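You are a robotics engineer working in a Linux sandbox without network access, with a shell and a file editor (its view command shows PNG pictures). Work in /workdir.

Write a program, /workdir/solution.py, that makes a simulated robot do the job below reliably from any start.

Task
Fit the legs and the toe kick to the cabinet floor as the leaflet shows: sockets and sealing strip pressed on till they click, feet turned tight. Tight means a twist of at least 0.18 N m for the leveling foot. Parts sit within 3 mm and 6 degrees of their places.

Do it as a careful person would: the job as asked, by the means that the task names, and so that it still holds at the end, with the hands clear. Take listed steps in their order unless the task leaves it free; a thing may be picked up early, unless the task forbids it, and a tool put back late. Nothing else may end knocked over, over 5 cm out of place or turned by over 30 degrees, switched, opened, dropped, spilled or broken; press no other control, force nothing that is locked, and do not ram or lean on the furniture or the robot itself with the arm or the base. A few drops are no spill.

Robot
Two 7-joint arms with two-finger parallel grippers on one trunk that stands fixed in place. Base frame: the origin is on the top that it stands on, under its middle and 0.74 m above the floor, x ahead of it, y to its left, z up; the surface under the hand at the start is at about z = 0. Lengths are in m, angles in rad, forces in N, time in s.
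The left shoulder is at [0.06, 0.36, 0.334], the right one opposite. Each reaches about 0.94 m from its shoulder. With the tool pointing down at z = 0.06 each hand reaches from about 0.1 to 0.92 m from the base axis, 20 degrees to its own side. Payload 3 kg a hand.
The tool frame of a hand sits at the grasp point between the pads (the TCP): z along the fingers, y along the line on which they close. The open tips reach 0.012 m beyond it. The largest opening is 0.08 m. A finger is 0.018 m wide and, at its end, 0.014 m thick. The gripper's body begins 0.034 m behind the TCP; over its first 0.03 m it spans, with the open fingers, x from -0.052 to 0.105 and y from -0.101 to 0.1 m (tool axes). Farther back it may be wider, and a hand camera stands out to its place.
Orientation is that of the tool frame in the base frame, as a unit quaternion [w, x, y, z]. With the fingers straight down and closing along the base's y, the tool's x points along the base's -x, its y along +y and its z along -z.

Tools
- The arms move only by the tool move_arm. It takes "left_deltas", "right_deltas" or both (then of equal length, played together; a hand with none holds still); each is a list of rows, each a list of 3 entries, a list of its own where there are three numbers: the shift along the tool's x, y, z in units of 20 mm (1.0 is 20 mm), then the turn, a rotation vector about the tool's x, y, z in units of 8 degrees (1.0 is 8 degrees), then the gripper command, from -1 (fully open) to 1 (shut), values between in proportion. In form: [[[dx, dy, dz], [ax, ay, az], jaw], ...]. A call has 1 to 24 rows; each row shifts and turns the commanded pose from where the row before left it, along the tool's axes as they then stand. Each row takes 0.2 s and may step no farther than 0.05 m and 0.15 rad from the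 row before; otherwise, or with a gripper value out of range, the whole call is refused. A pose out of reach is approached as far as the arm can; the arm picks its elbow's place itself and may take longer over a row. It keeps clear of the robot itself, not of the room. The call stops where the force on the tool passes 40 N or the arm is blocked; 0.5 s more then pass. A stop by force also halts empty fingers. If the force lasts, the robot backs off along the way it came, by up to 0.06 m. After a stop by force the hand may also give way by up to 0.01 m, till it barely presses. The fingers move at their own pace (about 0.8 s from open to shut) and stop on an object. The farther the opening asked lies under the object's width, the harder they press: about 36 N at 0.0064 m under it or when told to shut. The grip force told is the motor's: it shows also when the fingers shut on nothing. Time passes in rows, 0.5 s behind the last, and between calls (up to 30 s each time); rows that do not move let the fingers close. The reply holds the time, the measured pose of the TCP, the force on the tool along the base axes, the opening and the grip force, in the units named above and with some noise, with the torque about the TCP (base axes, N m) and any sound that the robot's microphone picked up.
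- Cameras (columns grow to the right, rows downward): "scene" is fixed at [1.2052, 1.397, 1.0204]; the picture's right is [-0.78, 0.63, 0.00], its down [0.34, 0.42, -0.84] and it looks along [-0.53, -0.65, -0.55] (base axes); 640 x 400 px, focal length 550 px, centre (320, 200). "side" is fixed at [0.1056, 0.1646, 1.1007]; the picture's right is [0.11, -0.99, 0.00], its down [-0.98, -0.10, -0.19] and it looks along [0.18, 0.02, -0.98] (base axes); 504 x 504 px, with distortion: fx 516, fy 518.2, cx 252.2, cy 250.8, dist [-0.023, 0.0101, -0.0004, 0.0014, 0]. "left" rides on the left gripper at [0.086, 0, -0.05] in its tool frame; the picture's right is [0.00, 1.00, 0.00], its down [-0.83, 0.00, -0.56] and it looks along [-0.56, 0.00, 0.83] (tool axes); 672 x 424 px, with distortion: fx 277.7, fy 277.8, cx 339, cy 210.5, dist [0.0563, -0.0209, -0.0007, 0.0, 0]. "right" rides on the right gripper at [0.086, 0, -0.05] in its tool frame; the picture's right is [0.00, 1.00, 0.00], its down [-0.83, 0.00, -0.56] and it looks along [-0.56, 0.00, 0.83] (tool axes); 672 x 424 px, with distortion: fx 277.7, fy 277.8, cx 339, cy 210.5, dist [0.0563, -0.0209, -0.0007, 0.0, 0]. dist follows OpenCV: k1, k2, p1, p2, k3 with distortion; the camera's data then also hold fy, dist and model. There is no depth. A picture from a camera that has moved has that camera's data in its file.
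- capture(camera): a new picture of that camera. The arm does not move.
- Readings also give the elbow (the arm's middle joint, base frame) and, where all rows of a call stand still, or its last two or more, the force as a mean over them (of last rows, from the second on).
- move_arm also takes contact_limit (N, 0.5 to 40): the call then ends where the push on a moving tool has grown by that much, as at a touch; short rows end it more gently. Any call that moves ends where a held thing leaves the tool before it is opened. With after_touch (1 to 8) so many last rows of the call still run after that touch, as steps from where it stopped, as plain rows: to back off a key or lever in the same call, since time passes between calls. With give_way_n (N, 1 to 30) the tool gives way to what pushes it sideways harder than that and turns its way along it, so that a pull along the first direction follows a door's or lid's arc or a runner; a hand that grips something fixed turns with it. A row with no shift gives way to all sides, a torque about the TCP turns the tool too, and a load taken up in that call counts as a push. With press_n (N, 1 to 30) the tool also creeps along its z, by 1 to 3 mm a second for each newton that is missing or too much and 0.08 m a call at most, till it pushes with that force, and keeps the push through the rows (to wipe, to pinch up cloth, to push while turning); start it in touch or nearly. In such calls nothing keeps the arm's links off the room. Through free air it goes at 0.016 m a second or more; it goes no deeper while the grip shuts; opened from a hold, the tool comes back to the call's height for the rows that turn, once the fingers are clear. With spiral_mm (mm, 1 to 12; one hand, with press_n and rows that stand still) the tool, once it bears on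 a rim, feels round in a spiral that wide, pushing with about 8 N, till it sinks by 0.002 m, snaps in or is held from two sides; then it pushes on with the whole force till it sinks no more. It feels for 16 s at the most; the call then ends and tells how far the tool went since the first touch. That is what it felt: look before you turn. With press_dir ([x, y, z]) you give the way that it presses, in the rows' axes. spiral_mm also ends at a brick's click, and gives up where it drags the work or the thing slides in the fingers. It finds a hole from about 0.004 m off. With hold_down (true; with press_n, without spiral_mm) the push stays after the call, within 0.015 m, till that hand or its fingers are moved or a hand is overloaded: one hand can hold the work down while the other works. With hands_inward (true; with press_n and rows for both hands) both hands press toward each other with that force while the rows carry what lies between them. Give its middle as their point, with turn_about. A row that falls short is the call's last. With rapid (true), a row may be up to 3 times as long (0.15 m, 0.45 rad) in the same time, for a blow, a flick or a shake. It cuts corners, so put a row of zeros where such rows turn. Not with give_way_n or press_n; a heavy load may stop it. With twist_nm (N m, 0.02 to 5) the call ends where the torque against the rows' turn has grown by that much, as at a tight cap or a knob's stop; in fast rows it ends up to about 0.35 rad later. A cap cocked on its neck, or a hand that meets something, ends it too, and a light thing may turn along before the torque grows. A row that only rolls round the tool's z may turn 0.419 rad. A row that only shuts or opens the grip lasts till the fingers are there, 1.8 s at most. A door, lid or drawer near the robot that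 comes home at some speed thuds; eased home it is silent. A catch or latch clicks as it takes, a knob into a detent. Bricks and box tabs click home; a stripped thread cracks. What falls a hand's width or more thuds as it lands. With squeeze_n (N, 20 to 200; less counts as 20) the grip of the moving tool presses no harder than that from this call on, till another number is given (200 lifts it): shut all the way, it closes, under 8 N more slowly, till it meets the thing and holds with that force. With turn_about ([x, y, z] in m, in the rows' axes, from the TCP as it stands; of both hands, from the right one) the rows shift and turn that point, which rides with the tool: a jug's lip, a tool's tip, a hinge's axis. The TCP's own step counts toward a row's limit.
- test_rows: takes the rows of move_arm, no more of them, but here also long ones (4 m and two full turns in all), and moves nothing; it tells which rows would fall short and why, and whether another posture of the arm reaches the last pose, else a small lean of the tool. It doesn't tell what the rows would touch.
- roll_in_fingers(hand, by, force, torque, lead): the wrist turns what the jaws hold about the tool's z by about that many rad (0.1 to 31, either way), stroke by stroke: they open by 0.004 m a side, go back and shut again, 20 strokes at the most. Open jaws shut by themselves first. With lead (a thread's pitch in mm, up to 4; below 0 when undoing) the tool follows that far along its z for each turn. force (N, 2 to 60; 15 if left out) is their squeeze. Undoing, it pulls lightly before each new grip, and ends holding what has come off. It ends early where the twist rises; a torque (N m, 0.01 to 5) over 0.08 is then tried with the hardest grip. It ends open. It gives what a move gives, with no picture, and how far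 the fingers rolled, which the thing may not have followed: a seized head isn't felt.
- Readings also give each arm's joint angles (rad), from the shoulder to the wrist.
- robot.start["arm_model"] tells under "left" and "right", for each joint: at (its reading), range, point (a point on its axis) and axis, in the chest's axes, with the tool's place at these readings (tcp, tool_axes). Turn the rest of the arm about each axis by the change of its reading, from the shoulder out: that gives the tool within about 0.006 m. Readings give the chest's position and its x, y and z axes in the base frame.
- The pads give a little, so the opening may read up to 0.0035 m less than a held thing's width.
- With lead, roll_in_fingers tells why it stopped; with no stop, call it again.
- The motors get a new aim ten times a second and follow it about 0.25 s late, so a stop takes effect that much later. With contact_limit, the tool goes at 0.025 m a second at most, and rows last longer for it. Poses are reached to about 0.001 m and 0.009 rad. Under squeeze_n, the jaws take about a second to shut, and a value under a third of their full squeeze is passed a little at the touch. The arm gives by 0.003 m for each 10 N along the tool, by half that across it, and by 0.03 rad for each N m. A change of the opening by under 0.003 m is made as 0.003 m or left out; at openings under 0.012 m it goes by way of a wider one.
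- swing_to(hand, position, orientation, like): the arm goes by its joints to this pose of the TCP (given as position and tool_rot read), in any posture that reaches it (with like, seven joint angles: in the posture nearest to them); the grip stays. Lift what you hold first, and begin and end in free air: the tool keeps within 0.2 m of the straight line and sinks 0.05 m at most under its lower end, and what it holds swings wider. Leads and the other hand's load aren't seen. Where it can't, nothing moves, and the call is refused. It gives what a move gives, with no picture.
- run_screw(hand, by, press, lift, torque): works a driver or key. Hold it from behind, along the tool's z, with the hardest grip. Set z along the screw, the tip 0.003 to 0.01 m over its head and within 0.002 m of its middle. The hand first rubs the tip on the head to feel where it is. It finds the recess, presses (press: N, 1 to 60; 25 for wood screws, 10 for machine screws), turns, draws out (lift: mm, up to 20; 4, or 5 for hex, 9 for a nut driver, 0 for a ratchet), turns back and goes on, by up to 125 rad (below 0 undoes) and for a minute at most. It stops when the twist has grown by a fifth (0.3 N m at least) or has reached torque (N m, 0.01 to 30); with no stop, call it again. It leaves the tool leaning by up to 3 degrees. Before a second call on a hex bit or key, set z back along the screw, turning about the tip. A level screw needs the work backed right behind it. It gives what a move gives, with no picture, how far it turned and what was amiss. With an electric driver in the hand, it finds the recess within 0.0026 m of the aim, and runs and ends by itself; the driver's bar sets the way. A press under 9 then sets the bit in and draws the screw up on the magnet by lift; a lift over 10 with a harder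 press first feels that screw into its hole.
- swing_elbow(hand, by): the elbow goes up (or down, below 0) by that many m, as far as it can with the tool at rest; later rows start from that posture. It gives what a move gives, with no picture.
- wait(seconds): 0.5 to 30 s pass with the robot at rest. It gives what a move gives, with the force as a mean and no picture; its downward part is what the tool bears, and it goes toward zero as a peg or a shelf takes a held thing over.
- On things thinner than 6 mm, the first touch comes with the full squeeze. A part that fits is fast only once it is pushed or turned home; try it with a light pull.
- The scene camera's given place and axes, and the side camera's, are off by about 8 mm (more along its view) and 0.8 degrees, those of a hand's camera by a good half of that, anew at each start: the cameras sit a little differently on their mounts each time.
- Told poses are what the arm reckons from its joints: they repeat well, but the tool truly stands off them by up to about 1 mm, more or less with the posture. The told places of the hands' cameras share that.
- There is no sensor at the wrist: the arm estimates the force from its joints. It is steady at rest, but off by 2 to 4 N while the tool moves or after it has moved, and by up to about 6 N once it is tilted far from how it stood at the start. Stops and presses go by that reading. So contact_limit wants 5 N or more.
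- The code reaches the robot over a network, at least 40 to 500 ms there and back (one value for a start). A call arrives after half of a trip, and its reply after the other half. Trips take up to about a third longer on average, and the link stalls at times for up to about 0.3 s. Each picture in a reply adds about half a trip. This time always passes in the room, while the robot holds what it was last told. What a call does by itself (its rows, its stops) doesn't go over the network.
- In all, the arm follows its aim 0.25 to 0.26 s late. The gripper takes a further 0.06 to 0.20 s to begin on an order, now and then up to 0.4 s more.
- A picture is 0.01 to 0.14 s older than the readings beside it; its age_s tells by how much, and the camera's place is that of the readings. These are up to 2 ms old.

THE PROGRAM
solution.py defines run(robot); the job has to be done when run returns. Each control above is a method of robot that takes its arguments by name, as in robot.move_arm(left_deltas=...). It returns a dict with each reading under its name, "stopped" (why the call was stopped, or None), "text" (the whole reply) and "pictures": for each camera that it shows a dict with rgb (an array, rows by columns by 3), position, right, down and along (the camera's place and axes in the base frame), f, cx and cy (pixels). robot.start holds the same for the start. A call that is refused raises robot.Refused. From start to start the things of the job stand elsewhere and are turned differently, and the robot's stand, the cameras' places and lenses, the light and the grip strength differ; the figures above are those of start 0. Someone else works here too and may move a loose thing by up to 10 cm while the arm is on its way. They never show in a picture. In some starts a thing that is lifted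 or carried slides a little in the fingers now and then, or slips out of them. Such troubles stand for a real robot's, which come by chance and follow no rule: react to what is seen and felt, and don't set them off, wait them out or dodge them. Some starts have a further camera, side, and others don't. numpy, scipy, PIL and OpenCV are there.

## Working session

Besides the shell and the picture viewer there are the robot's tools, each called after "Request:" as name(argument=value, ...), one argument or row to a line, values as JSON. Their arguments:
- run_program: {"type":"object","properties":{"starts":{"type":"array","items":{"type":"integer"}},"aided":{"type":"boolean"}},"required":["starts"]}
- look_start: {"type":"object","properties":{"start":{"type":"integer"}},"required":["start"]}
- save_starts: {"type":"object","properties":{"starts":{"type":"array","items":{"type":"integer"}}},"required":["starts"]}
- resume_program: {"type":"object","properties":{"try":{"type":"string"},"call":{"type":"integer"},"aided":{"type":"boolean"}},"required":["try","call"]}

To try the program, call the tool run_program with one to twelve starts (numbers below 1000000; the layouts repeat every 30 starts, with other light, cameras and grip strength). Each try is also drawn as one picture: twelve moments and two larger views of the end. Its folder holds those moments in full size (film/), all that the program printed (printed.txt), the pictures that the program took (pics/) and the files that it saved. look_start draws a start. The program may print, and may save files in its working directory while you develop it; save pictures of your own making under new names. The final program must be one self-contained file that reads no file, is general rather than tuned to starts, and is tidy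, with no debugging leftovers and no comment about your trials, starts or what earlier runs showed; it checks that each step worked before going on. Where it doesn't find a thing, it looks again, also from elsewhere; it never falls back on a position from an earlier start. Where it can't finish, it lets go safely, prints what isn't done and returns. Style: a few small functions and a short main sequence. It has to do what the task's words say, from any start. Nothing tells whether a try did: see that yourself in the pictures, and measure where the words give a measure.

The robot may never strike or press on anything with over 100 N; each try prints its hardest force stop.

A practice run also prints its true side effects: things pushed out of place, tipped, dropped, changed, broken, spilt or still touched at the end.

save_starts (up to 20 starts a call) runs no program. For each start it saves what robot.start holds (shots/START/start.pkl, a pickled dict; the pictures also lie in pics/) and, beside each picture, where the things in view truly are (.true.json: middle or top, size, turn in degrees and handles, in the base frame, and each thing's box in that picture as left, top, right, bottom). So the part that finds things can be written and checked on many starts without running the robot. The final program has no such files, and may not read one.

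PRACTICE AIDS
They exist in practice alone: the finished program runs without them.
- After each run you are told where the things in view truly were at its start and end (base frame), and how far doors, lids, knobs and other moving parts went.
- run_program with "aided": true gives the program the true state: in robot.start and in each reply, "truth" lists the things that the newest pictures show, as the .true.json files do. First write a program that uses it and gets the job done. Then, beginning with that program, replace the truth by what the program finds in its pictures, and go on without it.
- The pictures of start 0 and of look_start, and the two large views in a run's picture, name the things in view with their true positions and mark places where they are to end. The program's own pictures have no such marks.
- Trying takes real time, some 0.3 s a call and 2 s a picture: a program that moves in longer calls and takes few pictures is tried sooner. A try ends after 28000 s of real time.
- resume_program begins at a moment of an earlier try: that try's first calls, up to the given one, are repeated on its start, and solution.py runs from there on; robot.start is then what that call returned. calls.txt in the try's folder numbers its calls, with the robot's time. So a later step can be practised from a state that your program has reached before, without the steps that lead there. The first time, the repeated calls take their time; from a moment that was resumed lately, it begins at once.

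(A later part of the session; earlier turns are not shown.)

```bash
cd /workdir; ls runs | tail -15; wc -l dev/p/*.py; for s in 52 25 23 26 21; do echo "=== $s"; grep -E "DROP|turn_over|pick|lying|REFUSED|out of reach|^fit_" runs/081_start$s/log.txt | cut -c1-220 | tail -40; done
```

```text
079_start28
079_start29
080_start20
081_start20
081_start21
081_start22
081_start23
081_start24
081_start25
081_start26
081_start27
081_start28
081_start29
081_start50
081_start52
  199 dev/p/1geo.py
  210 dev/p/2see.py
  180 dev/p/3arm.py
  534 dev/p/4job.py
   48 dev/p/5run.py
   96 dev/p/9dbg.py
 1267 total
=== 52
   pick  [362.5 610.9  19. ] -120.9 t0.0 w 0.056 ease 1.03 to -90 ease 1.04
    REFUSED swing_to it found no way there; nothing moved
    #143 move_arm ['left hand out of reach, approached as far as the arm can: row 5 (row 5: joint 4, 7 at its end (1 is at the shoulder); short by 0.004 m and 0.017 rad)']
fit_clip: the left arm stopped: out of reach
    REFUSED swing_to it found no way there; nothing moved
    #147 move_arm ['left hand out of reach, approached as far as the arm can: row 6 (row 6: joint 4, 7 at its end (1 is at the shoulder); short by 0.017 m and 0.122 rad)']
fit_clip: the left arm stopped: out of reach
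DROP clip [364.7 252.8 118.3] -85.5 t88.1 [ 2.4 -6.6  0. ] real 572
fit_clip: dropped
   p34 lying clip 4 views at [306. 188.  25.] 0.65 [296.  186.4  36.5] axis [ 9.9 -1.3  0.1] tilt 89 TRUE [0.309, 0.194, 0.034] y-97.0 t90 z[0.008, 0.06]
   turn_over cpu 120
   pick FALLEN [317.9 193.6  37.5] 172.3 t25.0 w 0.056 ease 1.03 to 65 ease -0.12
fit_clip: the clip is no longer where it was
   p46 lying clip 4 views at [306. 188.  25.] 0.72 [296.1 186.4  36.2] axis [ 9.9 -1.3  0. ] tilt 90 TRUE [0.309, 0.194, 0.034] y-97.0 t90 z[0.008, 0.06]
   turn_over cpu 160
   pick FALLEN [317.9 193.6  37.2] 172.2 t25.0 w 0.056 ease 1.03 to 65 ease -0.12
    REFUSED swing_to it found no way there; nothing moved
    #227 move_arm ["left hand out of reach, approached as far as the arm can: row 10 (row 10: the arm would meet the robot's body; short by 0.003 m and 0.122 rad)"]
fit_clip: the left arm stopped: out of reach
   turn_over cpu 165
   pick FALLEN [318.1 192.7  37.9] 171.8 t15.0 w 0.056 ease 1.03 to 65 ease -0.10
    REFUSED swing_to it found no way there; nothing moved
    #263 move_arm ['left hand out of reach, approached as far as the arm can: row 6 (row 6: joint 4, 7 at its end (1 is at the shoulder); short by 0.005 m and 0.122 rad)']
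fit_clip: the left arm stopped: out of reach
   turn_over cpu 170
   pick FALLEN [319.  193.9  37.4] 171.5 t25.0 w 0.056 ease 1.03 to 64 ease -0.12
fit_clip: the clip is no longer where it was
   p60 lying clip 4 views at [306. 188.  25.] 0.70 [296.2 187.   35.3] axis [ 9.9 -1.3  0.1] tilt 90 TRUE [0.309, 0.194, 0.033] y-98.0 t90 z[0.008, 0.059]
   turn_over cpu 212
   pick FALLEN [318.1 194.   36.4] 172.3 t25.0 w 0.056 ease 1.03 to 66 ease -0.12
    REFUSED swing_to it found no way there; nothing moved
    #329 move_arm ["left hand out of reach, approached as far as the arm can: row 10 (row 10: the arm would meet the robot's body; short by 0.003 m and 0.122 rad)"]
fit_clip: the left arm stopped: out of reach
   turn_over cpu 218
   pick FALLEN [317.5 193.4  36.2] 171.6 t15.0 w 0.056 ease 1.02 to 66 ease -0.10
    REFUSED swing_to it found no way there; nothing moved
    #362 move_arm ["left hand out of reach, approached as far as the arm can: row 7 (row 7: the arm would meet the robot's body; short by 0.002 m and 0.122 rad)"]
fit_clip: the left arm stopped: out of reach
   turn_over cpu 223
   pick FALLEN [316.9 193.9  35.9] 171.6 t25.0 w 0.056 ease 1.03 to 65 ease -0.12
=== 25
fit_clip: dropped
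    #154 move_arm ['left hand out of reach, approached as far as the arm can: row 1 (row 1: joint 4 at its end (1 is at the shoulder); short by 0.013 m and 0.0 rad)']
fit_clip: the left arm stopped: out of reach
   p33 lying clip 3 views at [182. 156.  25.] 0.83 [192.6 158.4   7.6] axis [-4.4 -0.6  9. ] tilt 26 TRUE [0.2, 0.159, 0.017] y96.0 t153 z[-0.006, 0.04]
   turn_over cpu 114
   pick FALLEN [223.3 161.5  34. ] 7.8 t30.0 w 0.016 ease 0.72 to 6 ease -0.06
   p38 lying clip 4 views at [273.  195.6  30. ] 0.78 [235.  176.1  36.1] axis [ 0.9  0.7 -9.9] tilt 174 TRUE [0.245, 0.181, 0.026] y118.0 t173 z[0.011, 0.041]
   turn_over cpu 131
   pick FALLEN [268.8 193.9  35.7] -170.0 t25.0 w 0.015 ease 1.02 to 175 ease -0.04
    REFUSED swing_to it found no way there; nothing moved
    #220 move_arm ['left hand out of reach, approached as far as the arm can: row 5 (row 5: joint 4, 7 at its end (1 is at the shoulder); short by 0.001 m and 0.052 rad)']
fit_clip: the left arm stopped: out of reach
   turn_over cpu 140
   pick FALLEN [270.4 192.9  34.9] 7.8 t45.0 w 0.015 ease 1.02 to 171 ease -10.00
    REFUSED swing_to it found no way there; nothing moved
   p44 lying clip 4 views at [343.  195.4  30. ] 0.71 [353.3 173.   37.6] axis [-8.6 -5.1 -0.1] tilt 90 TRUE [0.348, 0.159, 0.034] y121.0 t90 z[0.008, 0.06]
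   turn_over cpu 152
   pick FALLEN [340.4 154.1  38.1] 30.4 t25.0 w 0.056 ease 0.87 to -78 ease -0.11
   p49 lying clip 4 views at [273.  195.6  30. ] 0.89 [266.  204.9  17.9] axis [ 0.  0. 10.] tilt 0 TRUE [0.273, 0.198, 0.03] y-133.0 t0 z[0.018, 0.041]
   pick FALLEN [266.  204.9  36.9] -43.0 t30.0 w 0.037 ease 1.03 to -0 ease 1.03
fit_clip: the clip is no longer where it was
   p61 lying clip 4 views at [354. 236.  25.] 0.87 [342.4 248.2  18.3] axis [ 0.  0. 10.] tilt 0 TRUE [0.35, 0.241, 0.03] y-133.0 t0 z[0.018, 0.041]
   pick FALLEN [349.6 241.6  37.3] 47.2 t15.0 w 0.056 ease 1.02 to 90 ease 1.02
    REFUSED swing_to it found no way there; nothing moved
    #343 move_arm ["left hand out of reach, approached as far as the arm can: row 13 (row 13: the arm would meet the robot's body; short by 0.002 m and 0.087 rad)"]
    #344 move_arm ['left hand out of reach, approached as far as the arm can: row 12 (row 12: joint 5, 6 at its end (1 is at the shoulder); short by 0.003 m and 0.14 rad)']
fit_clip: the left arm stopped: out of reach
    #345 move_arm ['left hand out of reach, approached as far as the arm can: row 2 (row 2: joint 5, 6 at its end (1 is at the shoulder); short by 0.008 m and 0.017 rad)']
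    #346 move_arm ['left hand out of reach, approached as far as the arm can: row 1 (row 1: joint 5, 6 at its end (1 is at the shoulder); short by 0.017 m and 0.017 rad)']
fit_clip: the left arm stopped: out of reach
    #347 move_arm ['left hand out of reach, approached as far as the arm can: row 2 (row 2: joint 5, 6 at its end (1 is at the shoulder); short by 0.009 m and 0.017 rad)']
    #348 move_arm ['left hand out of reach, approached as far as the arm can: row 1 (row 1: joint 5, 6 at its end (1 is at the shoulder); short by 0.009 m and 0.017 rad)']
fit_clip: the left arm stopped: out of reach
    #349 move_arm ['left hand out of reach, approached as far as the arm can: row 1 (row 1: joint 5, 6 at its end (1 is at the shoulder); short by 0.008 m and 0.0 rad)']
    #350 move_arm ['left hand out of reach, approached as far as the arm can: row 1 (row 1: joint 5, 6 at its end (1 is at the shoulder); short by 0.008 m and 0.0 rad)']
fit_clip: the left arm stopped: out of reach
    #351 move_arm ['left hand out of reach, approached as far as the arm can: row 1 (row 1: joint 5, 6 at its end (1 is at the shoulder); short by 0.01 m and 0.0 rad)']
    #352 move_arm ['left hand out of reach, approached as far as the arm can: row 1 (row 1: joint 5, 6 at its end (1 is at the shoulder); short by 0.028 m and 0.0 rad)']
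fit_clip: the left arm stopped: out of reach
    #353 move_arm ['left hand out of reach, approached as far as the arm can: row 1 (row 1: joint 5, 6 at its end (1 is at the shoulder); short by 0.01 m and 0.0 rad)']
=== 23
fit_clip: the left arm stopped: out of reach
    REFUSED swing_to it found no way there; nothing moved
    #151 move_arm ["left hand out of reach, approached as far as the arm can: row 4 (row 4: the arm would meet the robot's body; short by 0.026 m and 0.087 rad)"]
fit_clip: the left arm stopped: out of reach
    REFUSED swing_to it found no way there; nothing moved
    #155 move_arm ["left hand out of reach, approached as far as the arm can: row 5 (row 5: the arm would meet the robot's body; short by 0.027 m and 0.087 rad)"]
fit_clip: the left arm stopped: out of reach
    REFUSED swing_to it found no way there; nothing moved
    #159 move_arm ["left hand out of reach, approached as far as the arm can: row 6 (row 6: the arm would meet the robot's body; short by 0.025 m and 0.07 rad)"]
fit_clip: the left arm stopped: out of reach
DROP clip [354.1 221.  119.8] 134.9 t87.8 [  6.5 -17.9   0. ] real 560
fit_clip: dropped
   p34 lying clip 4 views at [266. 232.  25.] 0.90 [246.5 219.5  36.3] axis [ 1.   0.5 -9.9] tilt 173 TRUE [0.255, 0.226, 0.026] y124.0 t173 z[0.011, 0.041]
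   turn_over cpu 127
   pick FALLEN [278.5 240.6  36.2] -152.6 t25.0 w 0.016 ease 0.60 to -158 ease -0.05
    REFUSED swing_to it found no way there; nothing moved
    #211 move_arm ['left hand out of reach, approached as far as the arm can: row 5 (row 5: joint 4, 7 at its end (1 is at the shoulder); short by 0.002 m and 0.105 rad)']
fit_clip: the left arm stopped: out of reach
   turn_over cpu 137
   pick FALLEN [278.  242.9  35.7] 56.9 t45.0 w 0.015 ease 0.71 to -104 ease 0.44
    REFUSED swing_to it found no way there; nothing moved
    #236 move_arm ['left hand out of reach, approached as far as the arm can: row 18 (row 18: joint 2, 7 at its end (1 is at the shoulder); short by 0.005 m and 0.14 rad)']
fit_clip: the left arm stopped: out of reach
   turn_over cpu 148
   pick FALLEN [280.9 240.9  36.1] -159.4 t25.0 w 0.016 ease 0.86 to -165 ease -0.05
    REFUSED swing_to it found no way there; nothing moved
    #269 move_arm ["left hand out of reach, approached as far as the arm can: row 15 (row 15: the arm would meet the robot's body; short by 0.001 m and 0.087 rad)"]
    #270 move_arm ["left hand out of reach, approached as far as the arm can: row 1 (row 1: the arm would meet the robot's body; short by 0.002 m and 0.122 rad)"]
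fit_clip: the left arm stopped: out of reach
   turn_over cpu 159
   pick FALLEN [281.  242.2  36.3] 21.5 t30.0 w 0.016 ease 1.02 to -163 ease -10.00
   p42 lying clip 4 views at [413.1 195.   30. ] 0.82 [457.2 183.3  36.5] axis [-5.2 -8.5 -0.1] tilt 90 TRUE [0.459, 0.168, 0.034] y149.0 t90 z[0.008, 0.06]
   turn_over cpu 172
   pick FALLEN [461.  170.4  40.3] -121.4 t15.0 w 0.056 ease 0.55 to -48 ease -0.10
fit_clip: the left arm stopped: stopped (left hand): the held thing left the tool; the commanded pose is now the measured one
   p56 lying clip 6 views at [490. 248.  25.] 0.89 [479.  248.9  18.1] axis [ 0.  0. 10.] tilt 0 TRUE [0.47, 0.246, 0.03] y104.0 t0 z[0.018, 0.041]
   pick FALLEN [469.5 246.5  37.1] -75.9 t0.0 w 0.056 ease 1.03 to 90 ease 1.02
    REFUSED swing_to it found no way there; nothing moved
    #371 move_arm ["left hand out of reach, approached as far as the arm can: row 14 (row 14: the arm would meet the robot's body; short by 0.005 m and 0.122 rad)"]
fit_clip: the left arm stopped: out of reach
=== 26
   pick  [454.9 459.5  37. ] -45.0 t0.0 w 0.038 ease 1.04 to -0 ease 1.04
   pick  [389.8 459.7  37. ] 82.5 t0.0 w 0.038 ease 1.02 to 172 ease 1.04
   pick  [455.1 540.1  60. ] 52.5 t0.0 w 0.028 ease 1.04 to 15 ease 1.04
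   pick  [390.2 540.2  60. ] 52.5 t0.0 w 0.028 ease 1.04 to 75 ease 1.04
   pick  [393.6 599.1  19. ] -89.5 t0.0 w 0.056 ease 1.03 to -90 ease 1.04
    REFUSED swing_to it found no way there; nothing moved
    #143 move_arm ["left hand out of reach, approached as far as the arm can: row 4 (row 4: the arm would meet the robot's body; short by 0.009 m and 0.035 rad)", "stopped in row 4 (left hand): the arm was blocked (arm n
fit_clip: the left arm stopped: stopped in row 4 (left hand): the arm was blocked (arm near the robot's body); the commanded pose is now the measured one
    REFUSED swing_to it found no way there; nothing moved
    #147 move_arm ["left hand out of reach, approached as far as the arm can: row 5 (row 5: the arm would meet the robot's body; short by 0.014 m and 0.052 rad)"]
fit_clip: the left arm stopped: out of reach
    REFUSED swing_to it found no way there; nothing moved
    #151 move_arm ["left hand out of reach, approached as far as the arm can: row 6 (row 6: the arm would meet the robot's body; short by 0.018 m and 0.052 rad)"]
fit_clip: the left arm stopped: out of reach
    REFUSED swing_to it found no way there; nothing moved
    #155 move_arm ["left hand out of reach, approached as far as the arm can: row 7 (row 7: the arm would meet the robot's body; short by 0.02 m and 0.07 rad)"]
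fit_clip: the left arm stopped: out of reach
    REFUSED swing_to it found no way there; nothing moved
    #159 move_arm ["left hand out of reach, approached as far as the arm can: row 8 (row 8: the arm would meet the robot's body; short by 0.017 m and 0.035 rad)"]
fit_clip: the left arm stopped: out of reach
   pick  [394.5 598.9  19.1] -89.4 t0.2 w 0.056 ease 1.03 to -90 ease 1.04
    REFUSED swing_to it found no way there; nothing moved
    #195 move_arm ["left hand out of reach, approached as far as the arm can: row 4 (row 4: the arm would meet the robot's body; short by 0.019 m and 0.07 rad)"]
fit_clip: the left arm stopped: out of reach
    REFUSED swing_to it found no way there; nothing moved
    #199 move_arm ["left hand out of reach, approached as far as the arm can: row 5 (row 5: the arm would meet the robot's body; short by 0.019 m and 0.07 rad)"]
fit_clip: the left arm stopped: out of reach
    REFUSED swing_to it found no way there; nothing moved
    #203 move_arm ["left hand out of reach, approached as far as the arm can: row 6 (row 6: the arm would meet the robot's body; short by 0.015 m and 0.052 rad)"]
fit_clip: the left arm stopped: out of reach
    REFUSED swing_to it found no way there; nothing moved
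    #207 move_arm ["left hand out of reach, approached as far as the arm can: row 7 (row 7: the arm would meet the robot's body; short by 0.029 m and 0.087 rad)"]
fit_clip: the left arm stopped: out of reach
    REFUSED swing_to it found no way there; nothing moved
    #211 move_arm ["left hand out of reach, approached as far as the arm can: row 8 (row 8: the arm would meet the robot's body; short by 0.022 m and 0.052 rad)"]
fit_clip: the left arm stopped: out of reach
=== 21
   pick  [455.6 459.8  37. ] -37.5 t0.0 w 0.038 ease 1.04 to 7 ease 1.04
   pick  [390.4 460.   37. ] 82.5 t0.0 w 0.038 ease 1.02 to 75 ease 1.04
   pick  [455.4 540.2  60. ] 52.5 t0.0 w 0.028 ease 1.04 to 22 ease 1.04
   pick  [390.6 540.3  60. ] 37.5 t0.0 w 0.028 ease 1.04 to -8 ease 1.04
   pick  [436.6 615.7  19. ] 32.0 t0.0 w 0.037 ease 1.01 to 25 ease 1.04
DROP clip [346.5 260.9 119.3] 109.6 t88.1 [  6.8 -18.8   0. ] real 507
fit_clip: dropped
   p34 lying clip 4 views at [330. 244.  25.] 0.88 [312.9 239.2  17.4] axis [ 0.  0. 10.] tilt 0 TRUE [0.322, 0.244, 0.03] y-62.0 t0 z[0.018, 0.041]
   pick FALLEN [312.9 239.2  36.4] 2.8 t15.0 w 0.037 ease 1.02 to -25 ease 1.04
    REFUSED swing_to it found no way there; nothing moved
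    #188 move_arm ['left hand out of reach, approached as far as the arm can: row 5 (row 5: joint 4 at its end (1 is at the shoulder); short by 0.001 m and 0.122 rad)']
    #189 move_arm ["left hand out of reach, approached as far as the arm can: row 3 (row 3: the arm would meet the robot's body; short by 0.001 m and 0.07 rad)"]
fit_clip: the left arm stopped: out of reach
    REFUSED swing_to it found no way there; nothing moved
    #193 move_arm ['left hand out of reach, approached as far as the arm can: row 4 (row 4: joint 4 at its end (1 is at the shoulder); short by 0.016 m and 0.07 rad)']
fit_clip: the left arm stopped: out of reach
    REFUSED swing_to it found no way there; nothing moved
    #197 move_arm ['left hand out of reach, approached as far as the arm can: row 5 (row 5: joint 2, 4 at its end (1 is at the shoulder); short by 0.009 m and 0.035 rad)']
fit_clip: the left arm stopped: out of reach
    REFUSED swing_to it found no way there; nothing moved
    #201 move_arm ["left hand out of reach, approached as far as the arm can: row 8 (row 8: the arm would meet the robot's body; short by 0.014 m and 0.052 rad)"]
fit_clip: the left arm stopped: out of reach
   pick FALLEN [314.2 239.1  36.8] 2.8 t15.0 w 0.037 ease 1.02 to -25 ease 1.04
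    REFUSED swing_to it found no way there; nothing moved
    #237 move_arm ['left hand out of reach, approached as far as the arm can: row 5 (row 5: joint 4 at its end (1 is at the shoulder); short by 0.003 m and 0.122 rad)']
    #238 move_arm ["left hand out of reach, approached as far as the arm can: row 3 (row 3: the arm would meet the robot's body; short by 0.001 m and 0.052 rad)"]
fit_clip: the left arm stopped: out of reach
DROP clip [365.5 167.4 118.4] -67.6 t84.9 [  6.6 -18.    0. ] real 851
fit_clip: dropped
   p47 lying clip 4 views at [390. 208.  25.] 0.83 [373.5 193.6  36.2] axis [ 1.1  0.6 -9.9] tilt 173 TRUE [0.381, 0.201, 0.026] y133.0 t173 z[0.011, 0.041]
   turn_over cpu 164
   pick FALLEN [401.6 218.8  36.5] -149.1 t15.0 w 0.015 ease 1.02 to -160 ease -0.04
   p52 lying clip 4 views at [273.6 194.8  30. ] 0.64 [305.9 173.7  36. ] axis [-5.1 -8.6  0.1] tilt 90 TRUE [0.308, 0.159, 0.034] y150.0 t90 z[0.008, 0.06]
   turn_over cpu 175
   pick FALLEN [303.9 150.9  36.9] 59.5 t25.0 w 0.056 ease 1.02 to -49 ease -0.12
   p57 lying clip 4 views at [273.6 194.8  30. ] 0.82 [264.3 199.1  17.5] axis [ 0.  0. 10.] tilt 0 TRUE [0.271, 0.193, 0.03] y-133.0 t0 z[0.018, 0.041]
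   pick FALLEN [264.3 199.1  36.5] -41.9 t30.0 w 0.037 ease 1.03 to -0 ease 1.03
```

```bash
cd /workdir/dev; cat p/3arm.py; cat p/5run.py
```

```text
# ---- Moving ----

# The left arm parks far back, as the right wrist needs the room beside its shoulder.
PARKED = {"left": facing((-0.27, 0.83, 0.26), 125), "right": facing((0.3, -0.45, 0.35), 0)}


class Arm:
    """An arm with its camera; scene is the list of known things, which both arms share."""

    def __init__(self, robot, side, scene):
        self.robot, self.side, self.scene = robot, side, scene
        self.model = {key: np.array(value) for key, value in robot.start["arm_model"][side].items()}
        self.jaw, self.floor, self.held, self.grasp, self.goal = -1.0, None, None, None, None
        self.other, self.table, self.misses, self.rescues = None, None, 0, 0
        self.note(robot.start)
        shot = robot.start["pictures"][side]
        camera = Pose(shot["position"], Rotation.from_matrix(np.array([shot["right"], shot["down"], shot["along"]]).T).as_matrix())
        self.aim, self.mount = self.pose, self.pose.inverse() @ camera

    def note(self, reply):
        def reading(name):
            return np.array(reply[f"{self.side}_{name}"], float)
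        self.pose = Pose(reading("position"), Rotation.from_quat(np.roll(reading("tool_rot"), -1)).as_matrix())
        self.opening, self.joints, self.reply = float(reading("opening")), reading("joint angles"), reply

    def forward(self, joints):
        """The tool's pose at these joint angles, and how each joint moves it."""
        axes, shift, lines, points = np.eye(3), np.array(self.robot.start["chest position"]), [], []
        for axis, point, angle in zip(self.model["axis"], self.model["point"], joints - self.model["at"]):
            lines.append(axes @ axis)
            points.append(axes @ point + shift)
            axes = axes @ spin(axis * angle)
            shift = points[-1] - axes @ point
        pose = Pose(axes @ self.model["tcp"] + shift, axes @ self.model["tool_axes"].T)
        return pose, np.c_[np.cross(lines, pose.place - points), 0.2 * np.array(lines)].T

    def posture(self, pose):
        """Joint angles for a pose, elbow up, and how far they stay from their ends (below 0: out of reach)."""
        low, high = self.model["range"].T
        mirror = 1 if self.side == "right" else -1
        bearing = math.atan2(*(pose.place - self.model["point"][0])[1::-1])
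        roll = mirror * (bearing - math.radians(pose.yaw))
        easy, pull = np.array([mirror * bearing, 0.3, 0, 2.2, 0, 1, 0]), np.array([1, 0, 1, 0, 0.3, 0, 0]) / 1000
        found = []
        for wrist, last in ((0, (roll + 3.93) % (2 * math.pi) - 3.93), (1.5, 0), (-1.5, 0)):
            joints = easy + [0, 0, 0, 0, wrist, 0, last]
            for _ in range(25):
                got, rates = self.forward(joints)
                crowding = np.clip(joints, low + 0.5, high - 0.5) - joints
                miss = np.r_[pose.place - got.place, 0.2 * turn_of(pose.axes @ got.axes.T), pull * (easy - joints), 0.004 * crowding]
                step = np.linalg.lstsq(np.r_[rates, np.diag(pull), np.diag(0.004 * (crowding != 0) + 0.001)], miss, rcond=None)[0]
                joints = np.clip(joints + step / max(1, abs(step).max() / 0.4), low, high)
            room = np.minimum(joints - low, high - joints).min()
            reached = np.linalg.norm(miss[:6]) < 0.001 and abs(joints[4]) < 2
            found.append((miss @ miss + (not reached), joints, room if reached else -1))
        return min(found, key=lambda option: option[0])[1:]

    def clearance(self, poses, opening, but=None):
        """How near the hand and what it holds come to the known things at these poses."""
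        moving = [Thing(hand(opening), pose) for pose in poses] + [Thing(self.held.part, pose @ self.grasp) for pose in poses if self.held]
        return min(one.room(thing for thing in self.scene if thing is not but) for one in moving)

    def ended(self, reply, aim):
        self.note(reply)
        short = "out of reach" in reply["text"]
        self.aim = self.pose if reply["stopped"] or short or aim is None else aim
        if reply["stopped"] or short:
            raise Trouble(f"the {self.side} arm stopped: {reply['stopped'] or 'out of reach'}")

    def play(self, rows, aim, **options):
        self.ended(self.robot.move_arm(**{f"{self.side}_deltas": rows}, **options), aim)

    def move(self, pose, step=0.03, **options):
        """Goes to a pose along a straight line."""
        while True:
            way = self.aim.inverse() @ pose
            turn = turn_of(way.axes)
            count = max(1, math.ceil(np.linalg.norm(way.place) / step), math.ceil(np.linalg.norm(turn) / 0.13))
            rows = [[(spin(-turn * i / count) @ way.place / count / 0.02).tolist(), (turn / count / np.radians(8)).tolist(), self.jaw]
                    for i in range(min(count, 24))]
            self.play(rows, self.aim.nudged(np.r_[way.place, turn] * len(rows) / count), **options)
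            if count <= 24:
                return

    def roll(self, degrees, **options):
        """Turns the hand clockwise."""
        count = math.ceil(abs(degrees) / 20)
        aim = None if options else self.aim @ upright(yaw=degrees)
        self.play([[[0, 0, 0], [0, 0, degrees / count / 8], self.jaw]] * count, aim, **options)

    def grip(self, width):
        self.jaw = 1 - width / 0.04
        self.move(self.aim)

    def swing(self, pose, joints):
        try:
            self.ended(self.robot.swing_to(hand=self.side, position=pose.place.tolist(), like=joints.tolist(),
                                           orientation=np.roll(Rotation.from_matrix(pose.axes).as_quat(), 1).tolist()), pose)
        except self.robot.Refused:
            start = self.aim
            try:
                self.move(pose)
            except Trouble:
                self.move(start)
                raise

    def raised(self, z):
        """The joint angles after a move straight up to this height."""
        joints = self.joints
        for _ in range(5):
            pose, rates = self.forward(joints)
            joints = joints + np.linalg.lstsq(rates, [0, 0, z - pose.z, 0, 0, 0], rcond=0.02)[0]
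        return joints

    def travel(self, pose):
        """Goes up, over all known things and down to a pose; a load is carried low."""
        for height in np.arange(0.08 if self.held else 0.16 if self.scene else 0.34, 0.35, 0.02):
            start, end = (one.at(max(one.z, height)) for one in (self.aim, pose))
            first, last = self.raised(start.z), self.posture(end)[0]
            if self.clearance([self.forward(joints)[0] for joints in np.linspace(first, last, 16)], self.opening) > 0.025:
                break
        if start.z > self.aim.z:
            self.move(start)
        if abs(last - first)[0] > 1.8:
            self.swing(self.forward((first + last) / 2)[0], (first + last) / 2)
        self.swing(end, last)
        if end.z > pose.z:
            self.move(pose)

    def park(self):
        if self.aim.away(PARKED[self.side]) > 0.01:
            self.travel(PARKED[self.side])

    def back_off(self):
        """Rises a little after trouble, and notes if the fingers have lost their load."""
        if self.aim.away(PARKED[self.side]) > 0.01:
            with contextlib.suppress(Trouble):
                self.move(self.aim + UP * 0.05, step=0.01)
        if self.opening < 0.005:
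            self.held = None

    def sink(self, pose, step=0.004, lag=0.002):
        """Goes down in short steps till something holds the hand up, or a little past a pose; tells how far above that it stays."""
        while self.aim.z > pose.z - 0.005 and self.pose.z - self.aim.z < lag:
            self.move(pose.at(self.aim.z - step), step=0.004)
        return self.pose.z - pose.z

    def feel(self):
        """Feels round in a spiral till the held thing sinks into the opening that it has missed."""
        self.move(self.aim.at(self.pose.z + 0.001))
        self.note(self.robot.move_arm(**{f"{self.side}_deltas": [[[0, 0, 0], [0, 0, 0], self.jaw]] * 3},
                                      press_n=10, spiral_mm=5, press_dir=(-UP @ self.aim.axes).tolist()))
        self.aim = self.pose

    def press(self, pose):
        """Pushes down, by 30 N at the most, till it clicks near this pose."""
        clicked = False
        while not clicked and self.pose.z - self.aim.z < 0.0125 and self.pose.z > pose.z - 0.007:
            self.move(self.aim + UP * -0.002)
            clicked = "heard: snap" in self.reply["text"]
        self.move(self.aim.at(self.pose.z + 0.0005), step=0.004)
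        return clicked

    def look(self, hues=False):
        shot = self.robot.capture(camera=self.side)["pictures"][self.side]
        covers = [Thing(hand(self.opening, body=False), self.pose), *(thing for thing in self.scene if thing.part.name in ("leaflet", "hand"))]
        if self.held:
            covers.append(Thing(self.held.part, self.pose @ self.grasp))
        return Picture(shot, self.pose, self.mount, covers, self.held and self.held.part, hues)

    def outlook(self, point, distance, yaw, lean):
        """The pose from which to see a point from so far away, or farther where something is in the hand's way."""
        poses = (facing(point, yaw, lean) @ Pose((0.42 * far - 0.086, 0, 0.05 - 0.907 * far)) for far in itertools.count(distance, 0.03))
        return next(pose for pose in poses if self.clearance([pose], self.opening) > 0.025)

    def view(self, *outlook, hues=False):
        self.travel(self.outlook(*outlook))
        return self.look(hues)




# ---- The job ----

def attempt(step, owner, *details):
    """Does a step with the other arm out of the way; after trouble, frees the hands and tries again, at times with a new grip."""
    for count in range(1, 11):
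        arm = owner.other if owner.other.held and owner.other.goal else owner
        try:
            put_back(arm.other)
            arm.other.park()
            step(arm, *details)
            return True
        except (Trouble, arm.robot.Refused) as trouble:
            print(f"{step.__name__}: {trouble}")
        for one in (arm, arm.other):
            one.back_off()
        if count == 5:
            withdraw(arm)
    return False


def withdraw(arm):
    with contextlib.suppress(Trouble):
        put_back(arm)
        arm.park()


def steps(left, right):
    return [(size_up, right), (size_up, left),
            *((fit_socket, left, leg) for leg in LEGS),
            *((fit_tube, left, leg) for leg in LEGS),
            *((fit_clip, left, leg) for leg in FRONT_LEGS),
            *(step for leg in LEGS for step in ((set_foot, right, leg), (run_down, right, leg), (tighten, right, left, leg))),
            *((square_clip, left, leg) for leg in FRONT_LEGS),
            (fit_kick, right), (check_kick, right), (fit_grille, left), (check_kick, right), (fit_strip, right), (centre_kick, right)]


def run(robot):
    scene = []
    left, right = Arm(robot, "left", scene), Arm(robot, "right", scene)
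    left.other, right.other = right, left
    todo = steps(left, right)
    while todo and attempt(*todo[0]):
        del todo[0]
    withdraw(left)
    withdraw(right)
    print("Not done: " + ", ".join(step.__name__ for step, *_ in todo) if todo else "All parts are fitted.")
```

```bash
cd /workdir/dev; sed -n 1,330p p/4job.py
```

```text
# ---- Finding things ----

FLOOR_VIEWS = {"left": [((0, -1.5, 0), 0.26, 0, 25), ((0, 1.5, 0), 0.24, 0, 0), ((-1, 0, 0), 0.28, 60, 20), ((0, 1, 0), 0.28, -60, 20),
                        ((1, 0, 0), 0.27, -100, 0), ((1, 0, 0), 0.27, 80, 0)],
               "right": [((0, 1.5, 0), 0.26, 0, 25), ((0, -1.5, 0), 0.24, 30, 0), ((1, 0, 0), 0.28, 90, 0), ((0, -1, 0), 0.28, -40, 20),
                         ((-1, 1, 0), 0.27, 170, 0), ((-1, 0, 0), 0.27, 80, -20)]}
LOOKOUTS = {"left": [((0.35, 0.45, 0), 0.38, 0, 22), ((0.52, 0.55, 0), 0.4, 0, 10), ((0.25, 0.58, 0), 0.32, 50, 25), ((0.42, 0.6, 0), 0.34, -60, 20)],
            "right": [((0.38, -0.08, 0), 0.36, 0, 15), ((0.38, -0.17, 0), 0.32, 90, 20), ((0.38, -0.14, 0), 0.32, -70, 20)]}
OVERVIEWS = [((0.4, 0.2, 0), 0.42, 0, 20), ((0.3, 0.15, 0), 0.4, 70, 25), ((0.4, 0.15, 0), 0.4, 180, 15)]
WRIST = Pose((0, 0, -0.2))
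CLEARINGS = [(0, 0, 0), (0, 0.09, 0), (0, -0.09, 0), (-0.07, 0, 0), (0.07, 0, 0)]
STOCK = {"left": {SOCKET: 4, TUBE: 4, CLIP: 2, GRILLE: 1}, "right": {FOOT: 4, KICK: 1, STRIP: 1}}


def find_floor(arm):
    """Finds the leaflet and the cabinet floor, and from the floor's holes how the hand's camera sits on its mount."""
    for point, yaw in (((0.42, 0.2, 0), 0), ((0.35, 0.3, 0), 40), ((0.35, 0.05, 0), -40)):
        wide = arm.view(point, 0.46, yaw, 15)
        stands = [Thing(STAND, pose) for pose in sightings(LEAFLET, [wide], (0.6, 0.15, 0), 0.3, (0, 1, 2))[:1]]
        wide.covers += stands
        floors = [pose.at(HOLES.rest) for pose in sightings(HOLES, [wide], UP * HOLES.rest + point, 0.25, (0, 1, 2), 0.75)
                  if len(wide.outline(HOLES, pose)) > 0.8 * len(HOLES.points)]
        if stands and floors:
            break
    else:
        raise Trouble("the leaflet and the cabinet floor are not to be seen")
    arm.scene[:] = [thing for thing in arm.scene if thing.part not in (STAND, BOARD, CLAMPS)] + stands
    pictures = [wide] + [arm.view(floors[0](np.array(point) * 0.06), *view) for point, *view in FLOOR_VIEWS[arm.side]]

    def views(numbers):
        for picture in pictures:
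            picture.eye = picture.tool @ arm.mount.nudged(numbers[:6])
        return [(picture, floors[0].nudged([*numbers[6:8], 0, 0, 0, numbers[8]])) for picture in pictures]
    numbers, share = settle(HOLES, views, 9, reaches=(12, 9, 7, 5, 3, 2, 1.5))
    if share < 0.8:
        raise Trouble("the views of the cabinet floor do not agree")
    arm.floor, arm.mount = views(numbers)[0][1], arm.mount.nudged(numbers[:6])
    arm.scene += [Thing(BOARD, arm.floor), Thing(CLAMPS, arm.floor)]
    stands[0].pose, _ = fit(LEAFLET, pictures, stands[0].pose.at(0), reaches=(12, 8, 5, 3, 2))


def missing(arm):
    return [part for part, number in STOCK[arm.side].items() if sum(thing.part is part for thing in arm.scene) < number]


def inspect(arm, point):
    """Looks from all sides whether a missing part lies near a point, and enters it in the scene."""
    arm.grip(0.08)
    pictures = []
    for yaw in range(0, 360, 60):
        outlooks = [(point, 0.22, yaw, -15), (point, 0.22, yaw + 180, 55)]
        with contextlib.suppress(Trouble):
            pictures += [arm.view(*outlook, hues=True) for outlook in [one for one in outlooks if arm.posture(arm.outlook(*one))[1] > 0.1][:1]]
    near = [thing for thing in arm.scene if thing.distance(point) < 0.12]
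    for picture in pictures:
        picture.covers += near
    found = [lying(part, pictures, point, near) for part in missing(arm) if len(pictures) > 1]
    arm.scene += [thing for thing, share in sorted(found, key=lambda pair: -pair[1])[:1] if share > 0.5]


def survey(arm):
    """Looks over the arm's side of the table, from other angles after a miss, and enters the loose parts in the scene."""
    arm.grip(0.08)
    turn = (0, 30, -30)[arm.misses % 3]
    pictures = [arm.view(point, distance, yaw + turn, lean) for point, distance, yaw, lean in LOOKOUTS[arm.side]]
    arm.scene[:] = [thing for thing in arm.scene if thing.fitted or thing.part not in STOCK[arm.side]]
    for part in STOCK[arm.side]:
        for pose in sightings(part, pictures, (0.4, 0.5 if arm.side == "left" else -0.1, part.rest), 0.3):
            new = part in missing(arm) and all(Thing(part, pose).gap(thing) > -0.003 for thing in arm.scene if thing.part.grips)
            if new and abs(fit(part, pictures, pose, (0, 1, 2))[0].z - part.rest) < 0.004:
                pose = right_way(part, pose, pictures) if part in (KICK, CLIP) else pose
                arm.scene.append(Thing(part, pose, fallen=pose.tilt > 90))
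    if missing(arm) or arm.table is None:
        grey = greyness(pictures + [arm.view(*outlook) for outlook in OVERVIEWS], arm.scene)
        arm.table = grey if arm.table is None else arm.table
        for point in strays(arm.table, grey)[:1 + arm.misses % 3]:
            if missing(arm):
                inspect(arm, point)
    arm.misses += bool(missing(arm))


def loose(arm, part):
    return [thing for thing in arm.scene if thing.part is part and not thing.fitted]


def fitted(arm, part, near):
    return min((thing for thing in arm.scene if thing.part is part and thing.fitted), key=lambda thing: thing.pose.away(near))


# ---- Taking and placing ----

def ease(arm, pose, opening, but):
    """How well the hand can come down to a pose: above 1 with room to spare, the more so the less the arm is twisted; below 0 not at all."""
    free = arm.clearance([pose], opening, but) + 0.001
    if free <= 0:
        return free
    postures = [arm.posture(pose + UP * rise) for rise in (0, 0.12)]
    room = min(min(room, 1.9 - abs(joints[4])) for joints, room in postures)
    twist = max(abs(joints[2]) + abs(joints[4]) for joints, _ in postures)
    return min(1, free / 0.003, room / 0.1) * (1 + min(free, 0.015) + min(room, 0.8) / 50 + 0.02 / (1 + twist))


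def plan(arm, thing, goal, grips):
    """Yields ways to take a thing to a goal: their ease, the thing, the grip, its pose in the tool's frame and at the goal."""
    turns = [upright(yaw=yaw) for yaw in thing.part.likes]
    for grip, width, opening in grips:
        starts = [thing.pose @ turn for turn in turns if thing.part in FLAT or abs((thing.pose @ turn @ grip).axes[2, 1]) < 0.18]
        taking, start = max(((ease(arm, start @ grip, opening, thing), start) for start in starts), key=lambda pair: pair[0], default=(0, None))
        if taking > 0:
            square = facing(grip.place, 0) if thing.part is GRILLE else grip
            placing, end = max(((ease(arm, goal @ turn @ square, width + 0.01, thing), goal @ turn) for turn in turns), key=lambda pair: pair[0])
            yield min(taking, placing), thing, (start @ grip, width, opening), square.inverse(), end
            if min(taking, placing) > 1:
                return


def size_up(arm):
    find_floor(arm)
    survey(arm)
    arm.scene += [Thing(RACK, Pose(thing.pose.at(0).place, arm.floor.axes)) for part in (SOCKET, TUBE, FOOT) if part in STOCK[arm.side]
                  for thing in loose(arm, part)]


def take(arm, thing, tool, width, opening):
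    """Has a close look at a thing and shuts the fingers on it."""
    arm.scene.remove(thing)
    arm.grip(opening)
    lookout = tool + UP * 0.07 + heading(tool.yaw) * 0.02
    arm.travel(lookout if arm.clearance([lookout], opening) > 0.003 else tool + UP * 0.07)
    pose, share = fit(thing.part, [arm.look(thing.fallen)], thing.pose, frame=upright(thing.pose.place))
    if share < 0.35 or pose.away(thing.pose) > 0.006:
        raise Trouble(f"the {thing.part.name} is no longer where it was")
    tool = pose @ thing.pose.inverse() @ tool
    arm.move(tool + UP * 0.05)
    arm.move(tool, step=0.008, contact_limit=10)
    arm.grip(0)
    if abs(arm.opening - width + 0.001) > 0.003:
        arm.grip(opening)
        raise Trouble(f"the fingers did not close on the {thing.part.name}")
    arm.held, thing.pose = thing, arm.pose @ arm.grasp


def pick_up(arm, thing, *grip):
    """Takes a thing and lifts it; near the table's edge, it is first drawn inward low over the table."""
    take(arm, thing, *grip)
    arm.move(arm.aim + UP * 0.03, step=0.008)
    inward = [arm.aim + heading(-90) * far for far in (0.02, 0.04, 0.06, 0.08)]
    if arm.aim.place[1] > 0.5 and arm.clearance(inward, arm.opening) > 0.008 and arm.posture(inward[-1])[1] > 0.15:
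        arm.move(inward[-1], step=0.016)


def holds(arm, thing):
    """Yields the ways in which the jaws can close across a fallen thing: the tool's pose, the width held and the opening to come with."""
    flat = thing.part in FLAT
    axis, faces = thing.pose.axes[:, 0 if flat else 2], np.r_[thing.pose.axes.T, -thing.pose.axes.T]
    pads = np.array(list(itertools.product((-0.004, 0.004), np.arange(-0.05, 0.05, 0.0005), np.arange(-0.004, 0.009, 0.002))))
    for spot, turn, lean in itertools.product(thing.part.spots, range(0, 360, 180 if flat else 30), (0, -15, 15, -25, 30, -35, 45, 60)):
        tool = facing(thing.pose(spot), math.degrees(math.atan2(axis[1], axis[0])) + turn, lean)
        if flat:
            tool = Pose(tool.place, spin(np.cross(tool.axes[:, 1], faces[(faces @ tool.axes[:, 1]).argmax()])) @ tool.axes)
        for tool in (tool @ Pose((0, 0, -back)) for back in (0.004, 0.008)[:1 + flat]):
            held = pads[thing.distance(tool(pads)) < 0, 1]
            along = abs(tool.axes[:, 1] @ axis)
            if (along < 0.15 or along > 0.998 and thing.part is TUBE) and len(held) and 0.01 < np.ptp(held) < 0.076:
                tool, width = tool @ Pose((0, (held.min() + held.max()) / 2, 0)), round(np.ptp(held), 3)
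                opening = min(0.08, width + (0.02 if flat else 0.012))
                if Thing(hand(width + 0.003), tool).gap(thing) > 0 and ease(arm, tool, opening, thing) > 0.5:
                    yield tool, width, opening


def rightings(arm, thing):
    """Yields ways to take a fallen thing and lay it on the cabinet floor: those first that leave it more upright and let it fall less."""
    options = []
    for grip, lean in itertools.product(holds(arm, thing), range(-45, 76, 15)):
        down = facing((0, 0, 0), (90 if arm.side == "left" else -90) + 180 * (lean < 0), lean)
        laid = Thing(thing.part, down @ grip[0].inverse() @ thing.pose)
        height = max(0.001 - laid.room(), 0.004 - Thing(hand(0.08), down).room())
        options.append((laid.pose.tilt + 2000 * (height + laid.room()), grip, down + UP * height))
    for _, grip, down in sorted(options, key=lambda option: option[0]):
        for place, turn in itertools.product(CLEARINGS, (0, 30, -30, 60, -60)):
            end = arm.floor @ upright(place, turn) @ down
            if ease(arm, end, 0.08, thing) > 1:
                yield grip, end


def turn_over(arm, thing, grip, end):
    """Lays a thing that cannot be fitted from where it lies on the cabinet floor, nearer to upright."""
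    arm.grasp, arm.goal = grip[0].inverse() @ thing.pose, None
    pick_up(arm, thing, *grip)
    arm.travel(end + UP * 0.04)
    arm.move(end, step=0.008)
    arm.grip(0.08)
    arm.held = None
    arm.move(end + UP * 0.08, step=0.01)
    inspect(arm, end.at(0.03).place)


def meetings(left, right, thing, goal):
    """Yields ways for the left hand to take a flat part as it lies and to hold it upright where the right hand can take it."""
    for first, leg, height, yaw in itertools.product(holds(left, thing), LEGS[:2], (0.22, 0.3), (0, 180, 30, 210, -30, 150)):
        shown = Thing(thing.part, left.floor @ leg @ upright(UP * height, yaw))
        giver = Thing(hand(first[2]), shown.pose @ thing.pose.inverse() @ first[0])
        if giver.pose.axes[1, 2] < 0 and giver.room(left.scene) > 0.03 and left.posture(giver.pose)[1] > 0.25:
            for grip in thing.part.grips[:3]:
                for merit, _, second, grasp, end in plan(right, shown, goal, [grip]):
                    taker = Thing(hand(second[2]), second[0])
                    if merit > -0.01 and taker.gap(giver) > 0.008 and (taker.pose @ WRIST).away(giver.pose @ WRIST) > 0.23:
                        yield first, second, giver, shown, grasp, end


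def hand_over(left, right, thing, first, second, giver, shown, grasp, goal):
    right.park()
    left.grasp, left.goal, right.grasp, right.goal = first[0].inverse() @ thing.pose, None, grasp, goal
    pick_up(left, thing, *first)
    left.travel(giver.pose)
    right.scene += [giver, shown]
    try:
        take(right, shown, *second)
    finally:
        right.scene.remove(giver)
    shown.pose, left.held = shown.pose.at(0.118), None
    left.grip(first[2])
    left.move(left.aim @ Pose((0, 0, -0.1)), step=0.01)
    left.park()


def drag(arm, thing):
    """Draws a thing that the fingers cannot get round into the open, with the fingertips on its top."""
    others = [other for other in arm.scene if other is not thing and other.heights().max() > thing.heights().min() + 0.005]

    def merit(way):
        gaps = [min(map(Thing(thing.part, thing.pose + way * share).gap, others)) for share in (0.25, 0.5, 0.75, 1)]
        return min(gaps[-1], 0.025) + 5 * min(0, *gaps) - 0.1 * (thing.pose + way).away(arm.floor)
    way = max((heading(angle) * far for angle in range(0, 360, 15) for far in (0.03, 0.05)), key=merit)
    middle, axis = thing.pose(thing.part.middle), thing.pose.axes[:, 0 if thing.part in FLAT else 2]
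    for turn, lean in itertools.product((0, 180, 90, 270, 45, 135, 225, 315), (0, 20, 40, 60, -30)):
        tools = (facing(middle + UP * rise, math.degrees(math.atan2(axis[1], axis[0])) + turn, lean) for rise in itertools.count(0.01, 0.001))
        tool = next(tool for tool in tools if Thing(hand(0.012), tool).gap(thing) > 0)
        if min(ease(arm, pose, 0.012, thing) for pose in (tool, tool + way)) > 0.3:
            arm.grip(0.012)
            arm.travel(tool + UP * 0.03)
            arm.move(tool + UP * 0.002, step=0.008, contact_limit=10)
            arm.sink(tool, step=0.002, lag=0.001)
            arm.scene.remove(thing)
            arm.move(arm.aim + way, step=0.0025, press_n=8, press_dir=(-UP @ tool.axes).tolist())
            arm.aim = arm.pose
            arm.move(arm.aim + UP * 0.05, step=0.01)
            return inspect(arm, middle + way)
    raise Trouble(f"the {thing.part.name} lies where it cannot be taken")


def rescue(arm, thing, goal):
    """Gets a fallen thing one step nearer to being fitted, in another way if it had to be put back."""
    left, right = sorted((arm, arm.other), key=lambda one: one.side)
    arm.rescues += 1
    if arm.rescues > 24:
        raise Trouble(f"the {thing.part.name} does not come upright")
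    if thing.part in FLAT:
        for way in meetings(left, right, thing, goal):
            return hand_over(left, right, thing, *way)
    else:
        for way in itertools.islice(rightings(arm, thing), 4 * next(thing.tries), None):
            return turn_over(arm, thing, *way)
    drag(arm, thing)


def fetch(arm, part, goal):
    """Takes a loose part, a fallen one first, unless the hand holds it already; gives the pose in which it is to reach its goal."""
    for _ in range(7):
        if arm.held and arm.goal:
            return arm.goal
        if arm.other.held:
            raise Trouble(f"the {part.name} is in the other hand")
        put_back(arm)
        if missing(arm) and arm.misses < 5:
            survey(arm)
        fallen = [thing for thing in loose(arm, part) if thing.fallen][:1]
        things = fallen or sorted(loose(arm, part), key=lambda thing: -thing.pose.place[0])[:2]
        plans = [option for thing in things for option in plan(arm, thing, goal, part.grips) if option[0] > -0.01]
        if plans:
            _, thing, grip, arm.grasp, arm.goal = max(plans, key=lambda option: min(option[0], 1))
            pick_up(arm, thing, *grip)
        elif things:
            rescue(arm, things[0], goal)
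        else:
            break
    raise Trouble(f"no {part.name} lies where it can be taken")


def check_grasp(arm, picture):
    """Finds how the held thing has slid or tipped in the fingers."""
    part, expected, pads = arm.held.part, arm.pose @ arm.grasp, upright(arm.pose.place, arm.pose.yaw)
    shifts = (1, 2) if part in (STRIP, TUBE) else (0, 1, 2)
    level = max((fit(part, [picture], expected + UP * slide, shifts, pads, reaches=(5, 3, 2, 2)) for slide in (0, -0.003, -0.006, 0.003)),
                key=lambda found: found[1] - 15 * found[0].away(expected))
    tipped = [fit(part, [picture], pose, (*shifts, 4), pads, reaches=(12, 8, 5, 3, 2, 2)[skip:]) for pose in (expected, level[0]) for skip in (0, 2)]
    pose, share = max([level, *((pose, share - (0.1 if pose.tilt > 2.5 else 0.2)) for pose, share in tipped)], key=lambda found: found[1])
    if share < 0.35:
        raise Trouble(f"the {part.name} is not in the fingers as it should be")
    arm.grasp = arm.pose.inverse() @ pose


def offer(arm, goal, aside, target=None):
    """Brings the held thing near its goal and looks where the target really is; later tries aim a little beside it.

    What goes on the toe kick is carried behind it, as the fingers cannot reach between the toe kick and the leaflet."""
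    tool = goal @ arm.grasp.inverse() + aside
    if arm.held.part in (GRILLE, STRIP):
        for y in (np.clip(arm.aim.place[1], tool.place[1] - 0.25, tool.place[1] + 0.3), tool.place[1]):
            arm.travel(Pose((arm.floor.place[0] + 0.015, y, tool.z), tool.axes))
    arm.travel(tool)
    picture = arm.look()
    check_grasp(arm, picture)
    if target:
        seen, share = fit(target.part, [picture], target.pose)
        if share < 0.3:
            raise Trouble(f"the {target.part.name} is not to be seen")
        goal = seen @ target.pose.inverse() @ goal
    return goal + next(arm.held.nudges)


def let_go(arm, goal, spare=0.014, done=True):
    """Leaves the held thing at its goal."""
    arm.grip(min(0.08, arm.opening + spare))
    arm.held.pose, arm.held.fitted = goal, done
    arm.scene.append(arm.held)
    arm.held = None
    arm.move(arm.aim + UP * 0.05, step=0.01)
```

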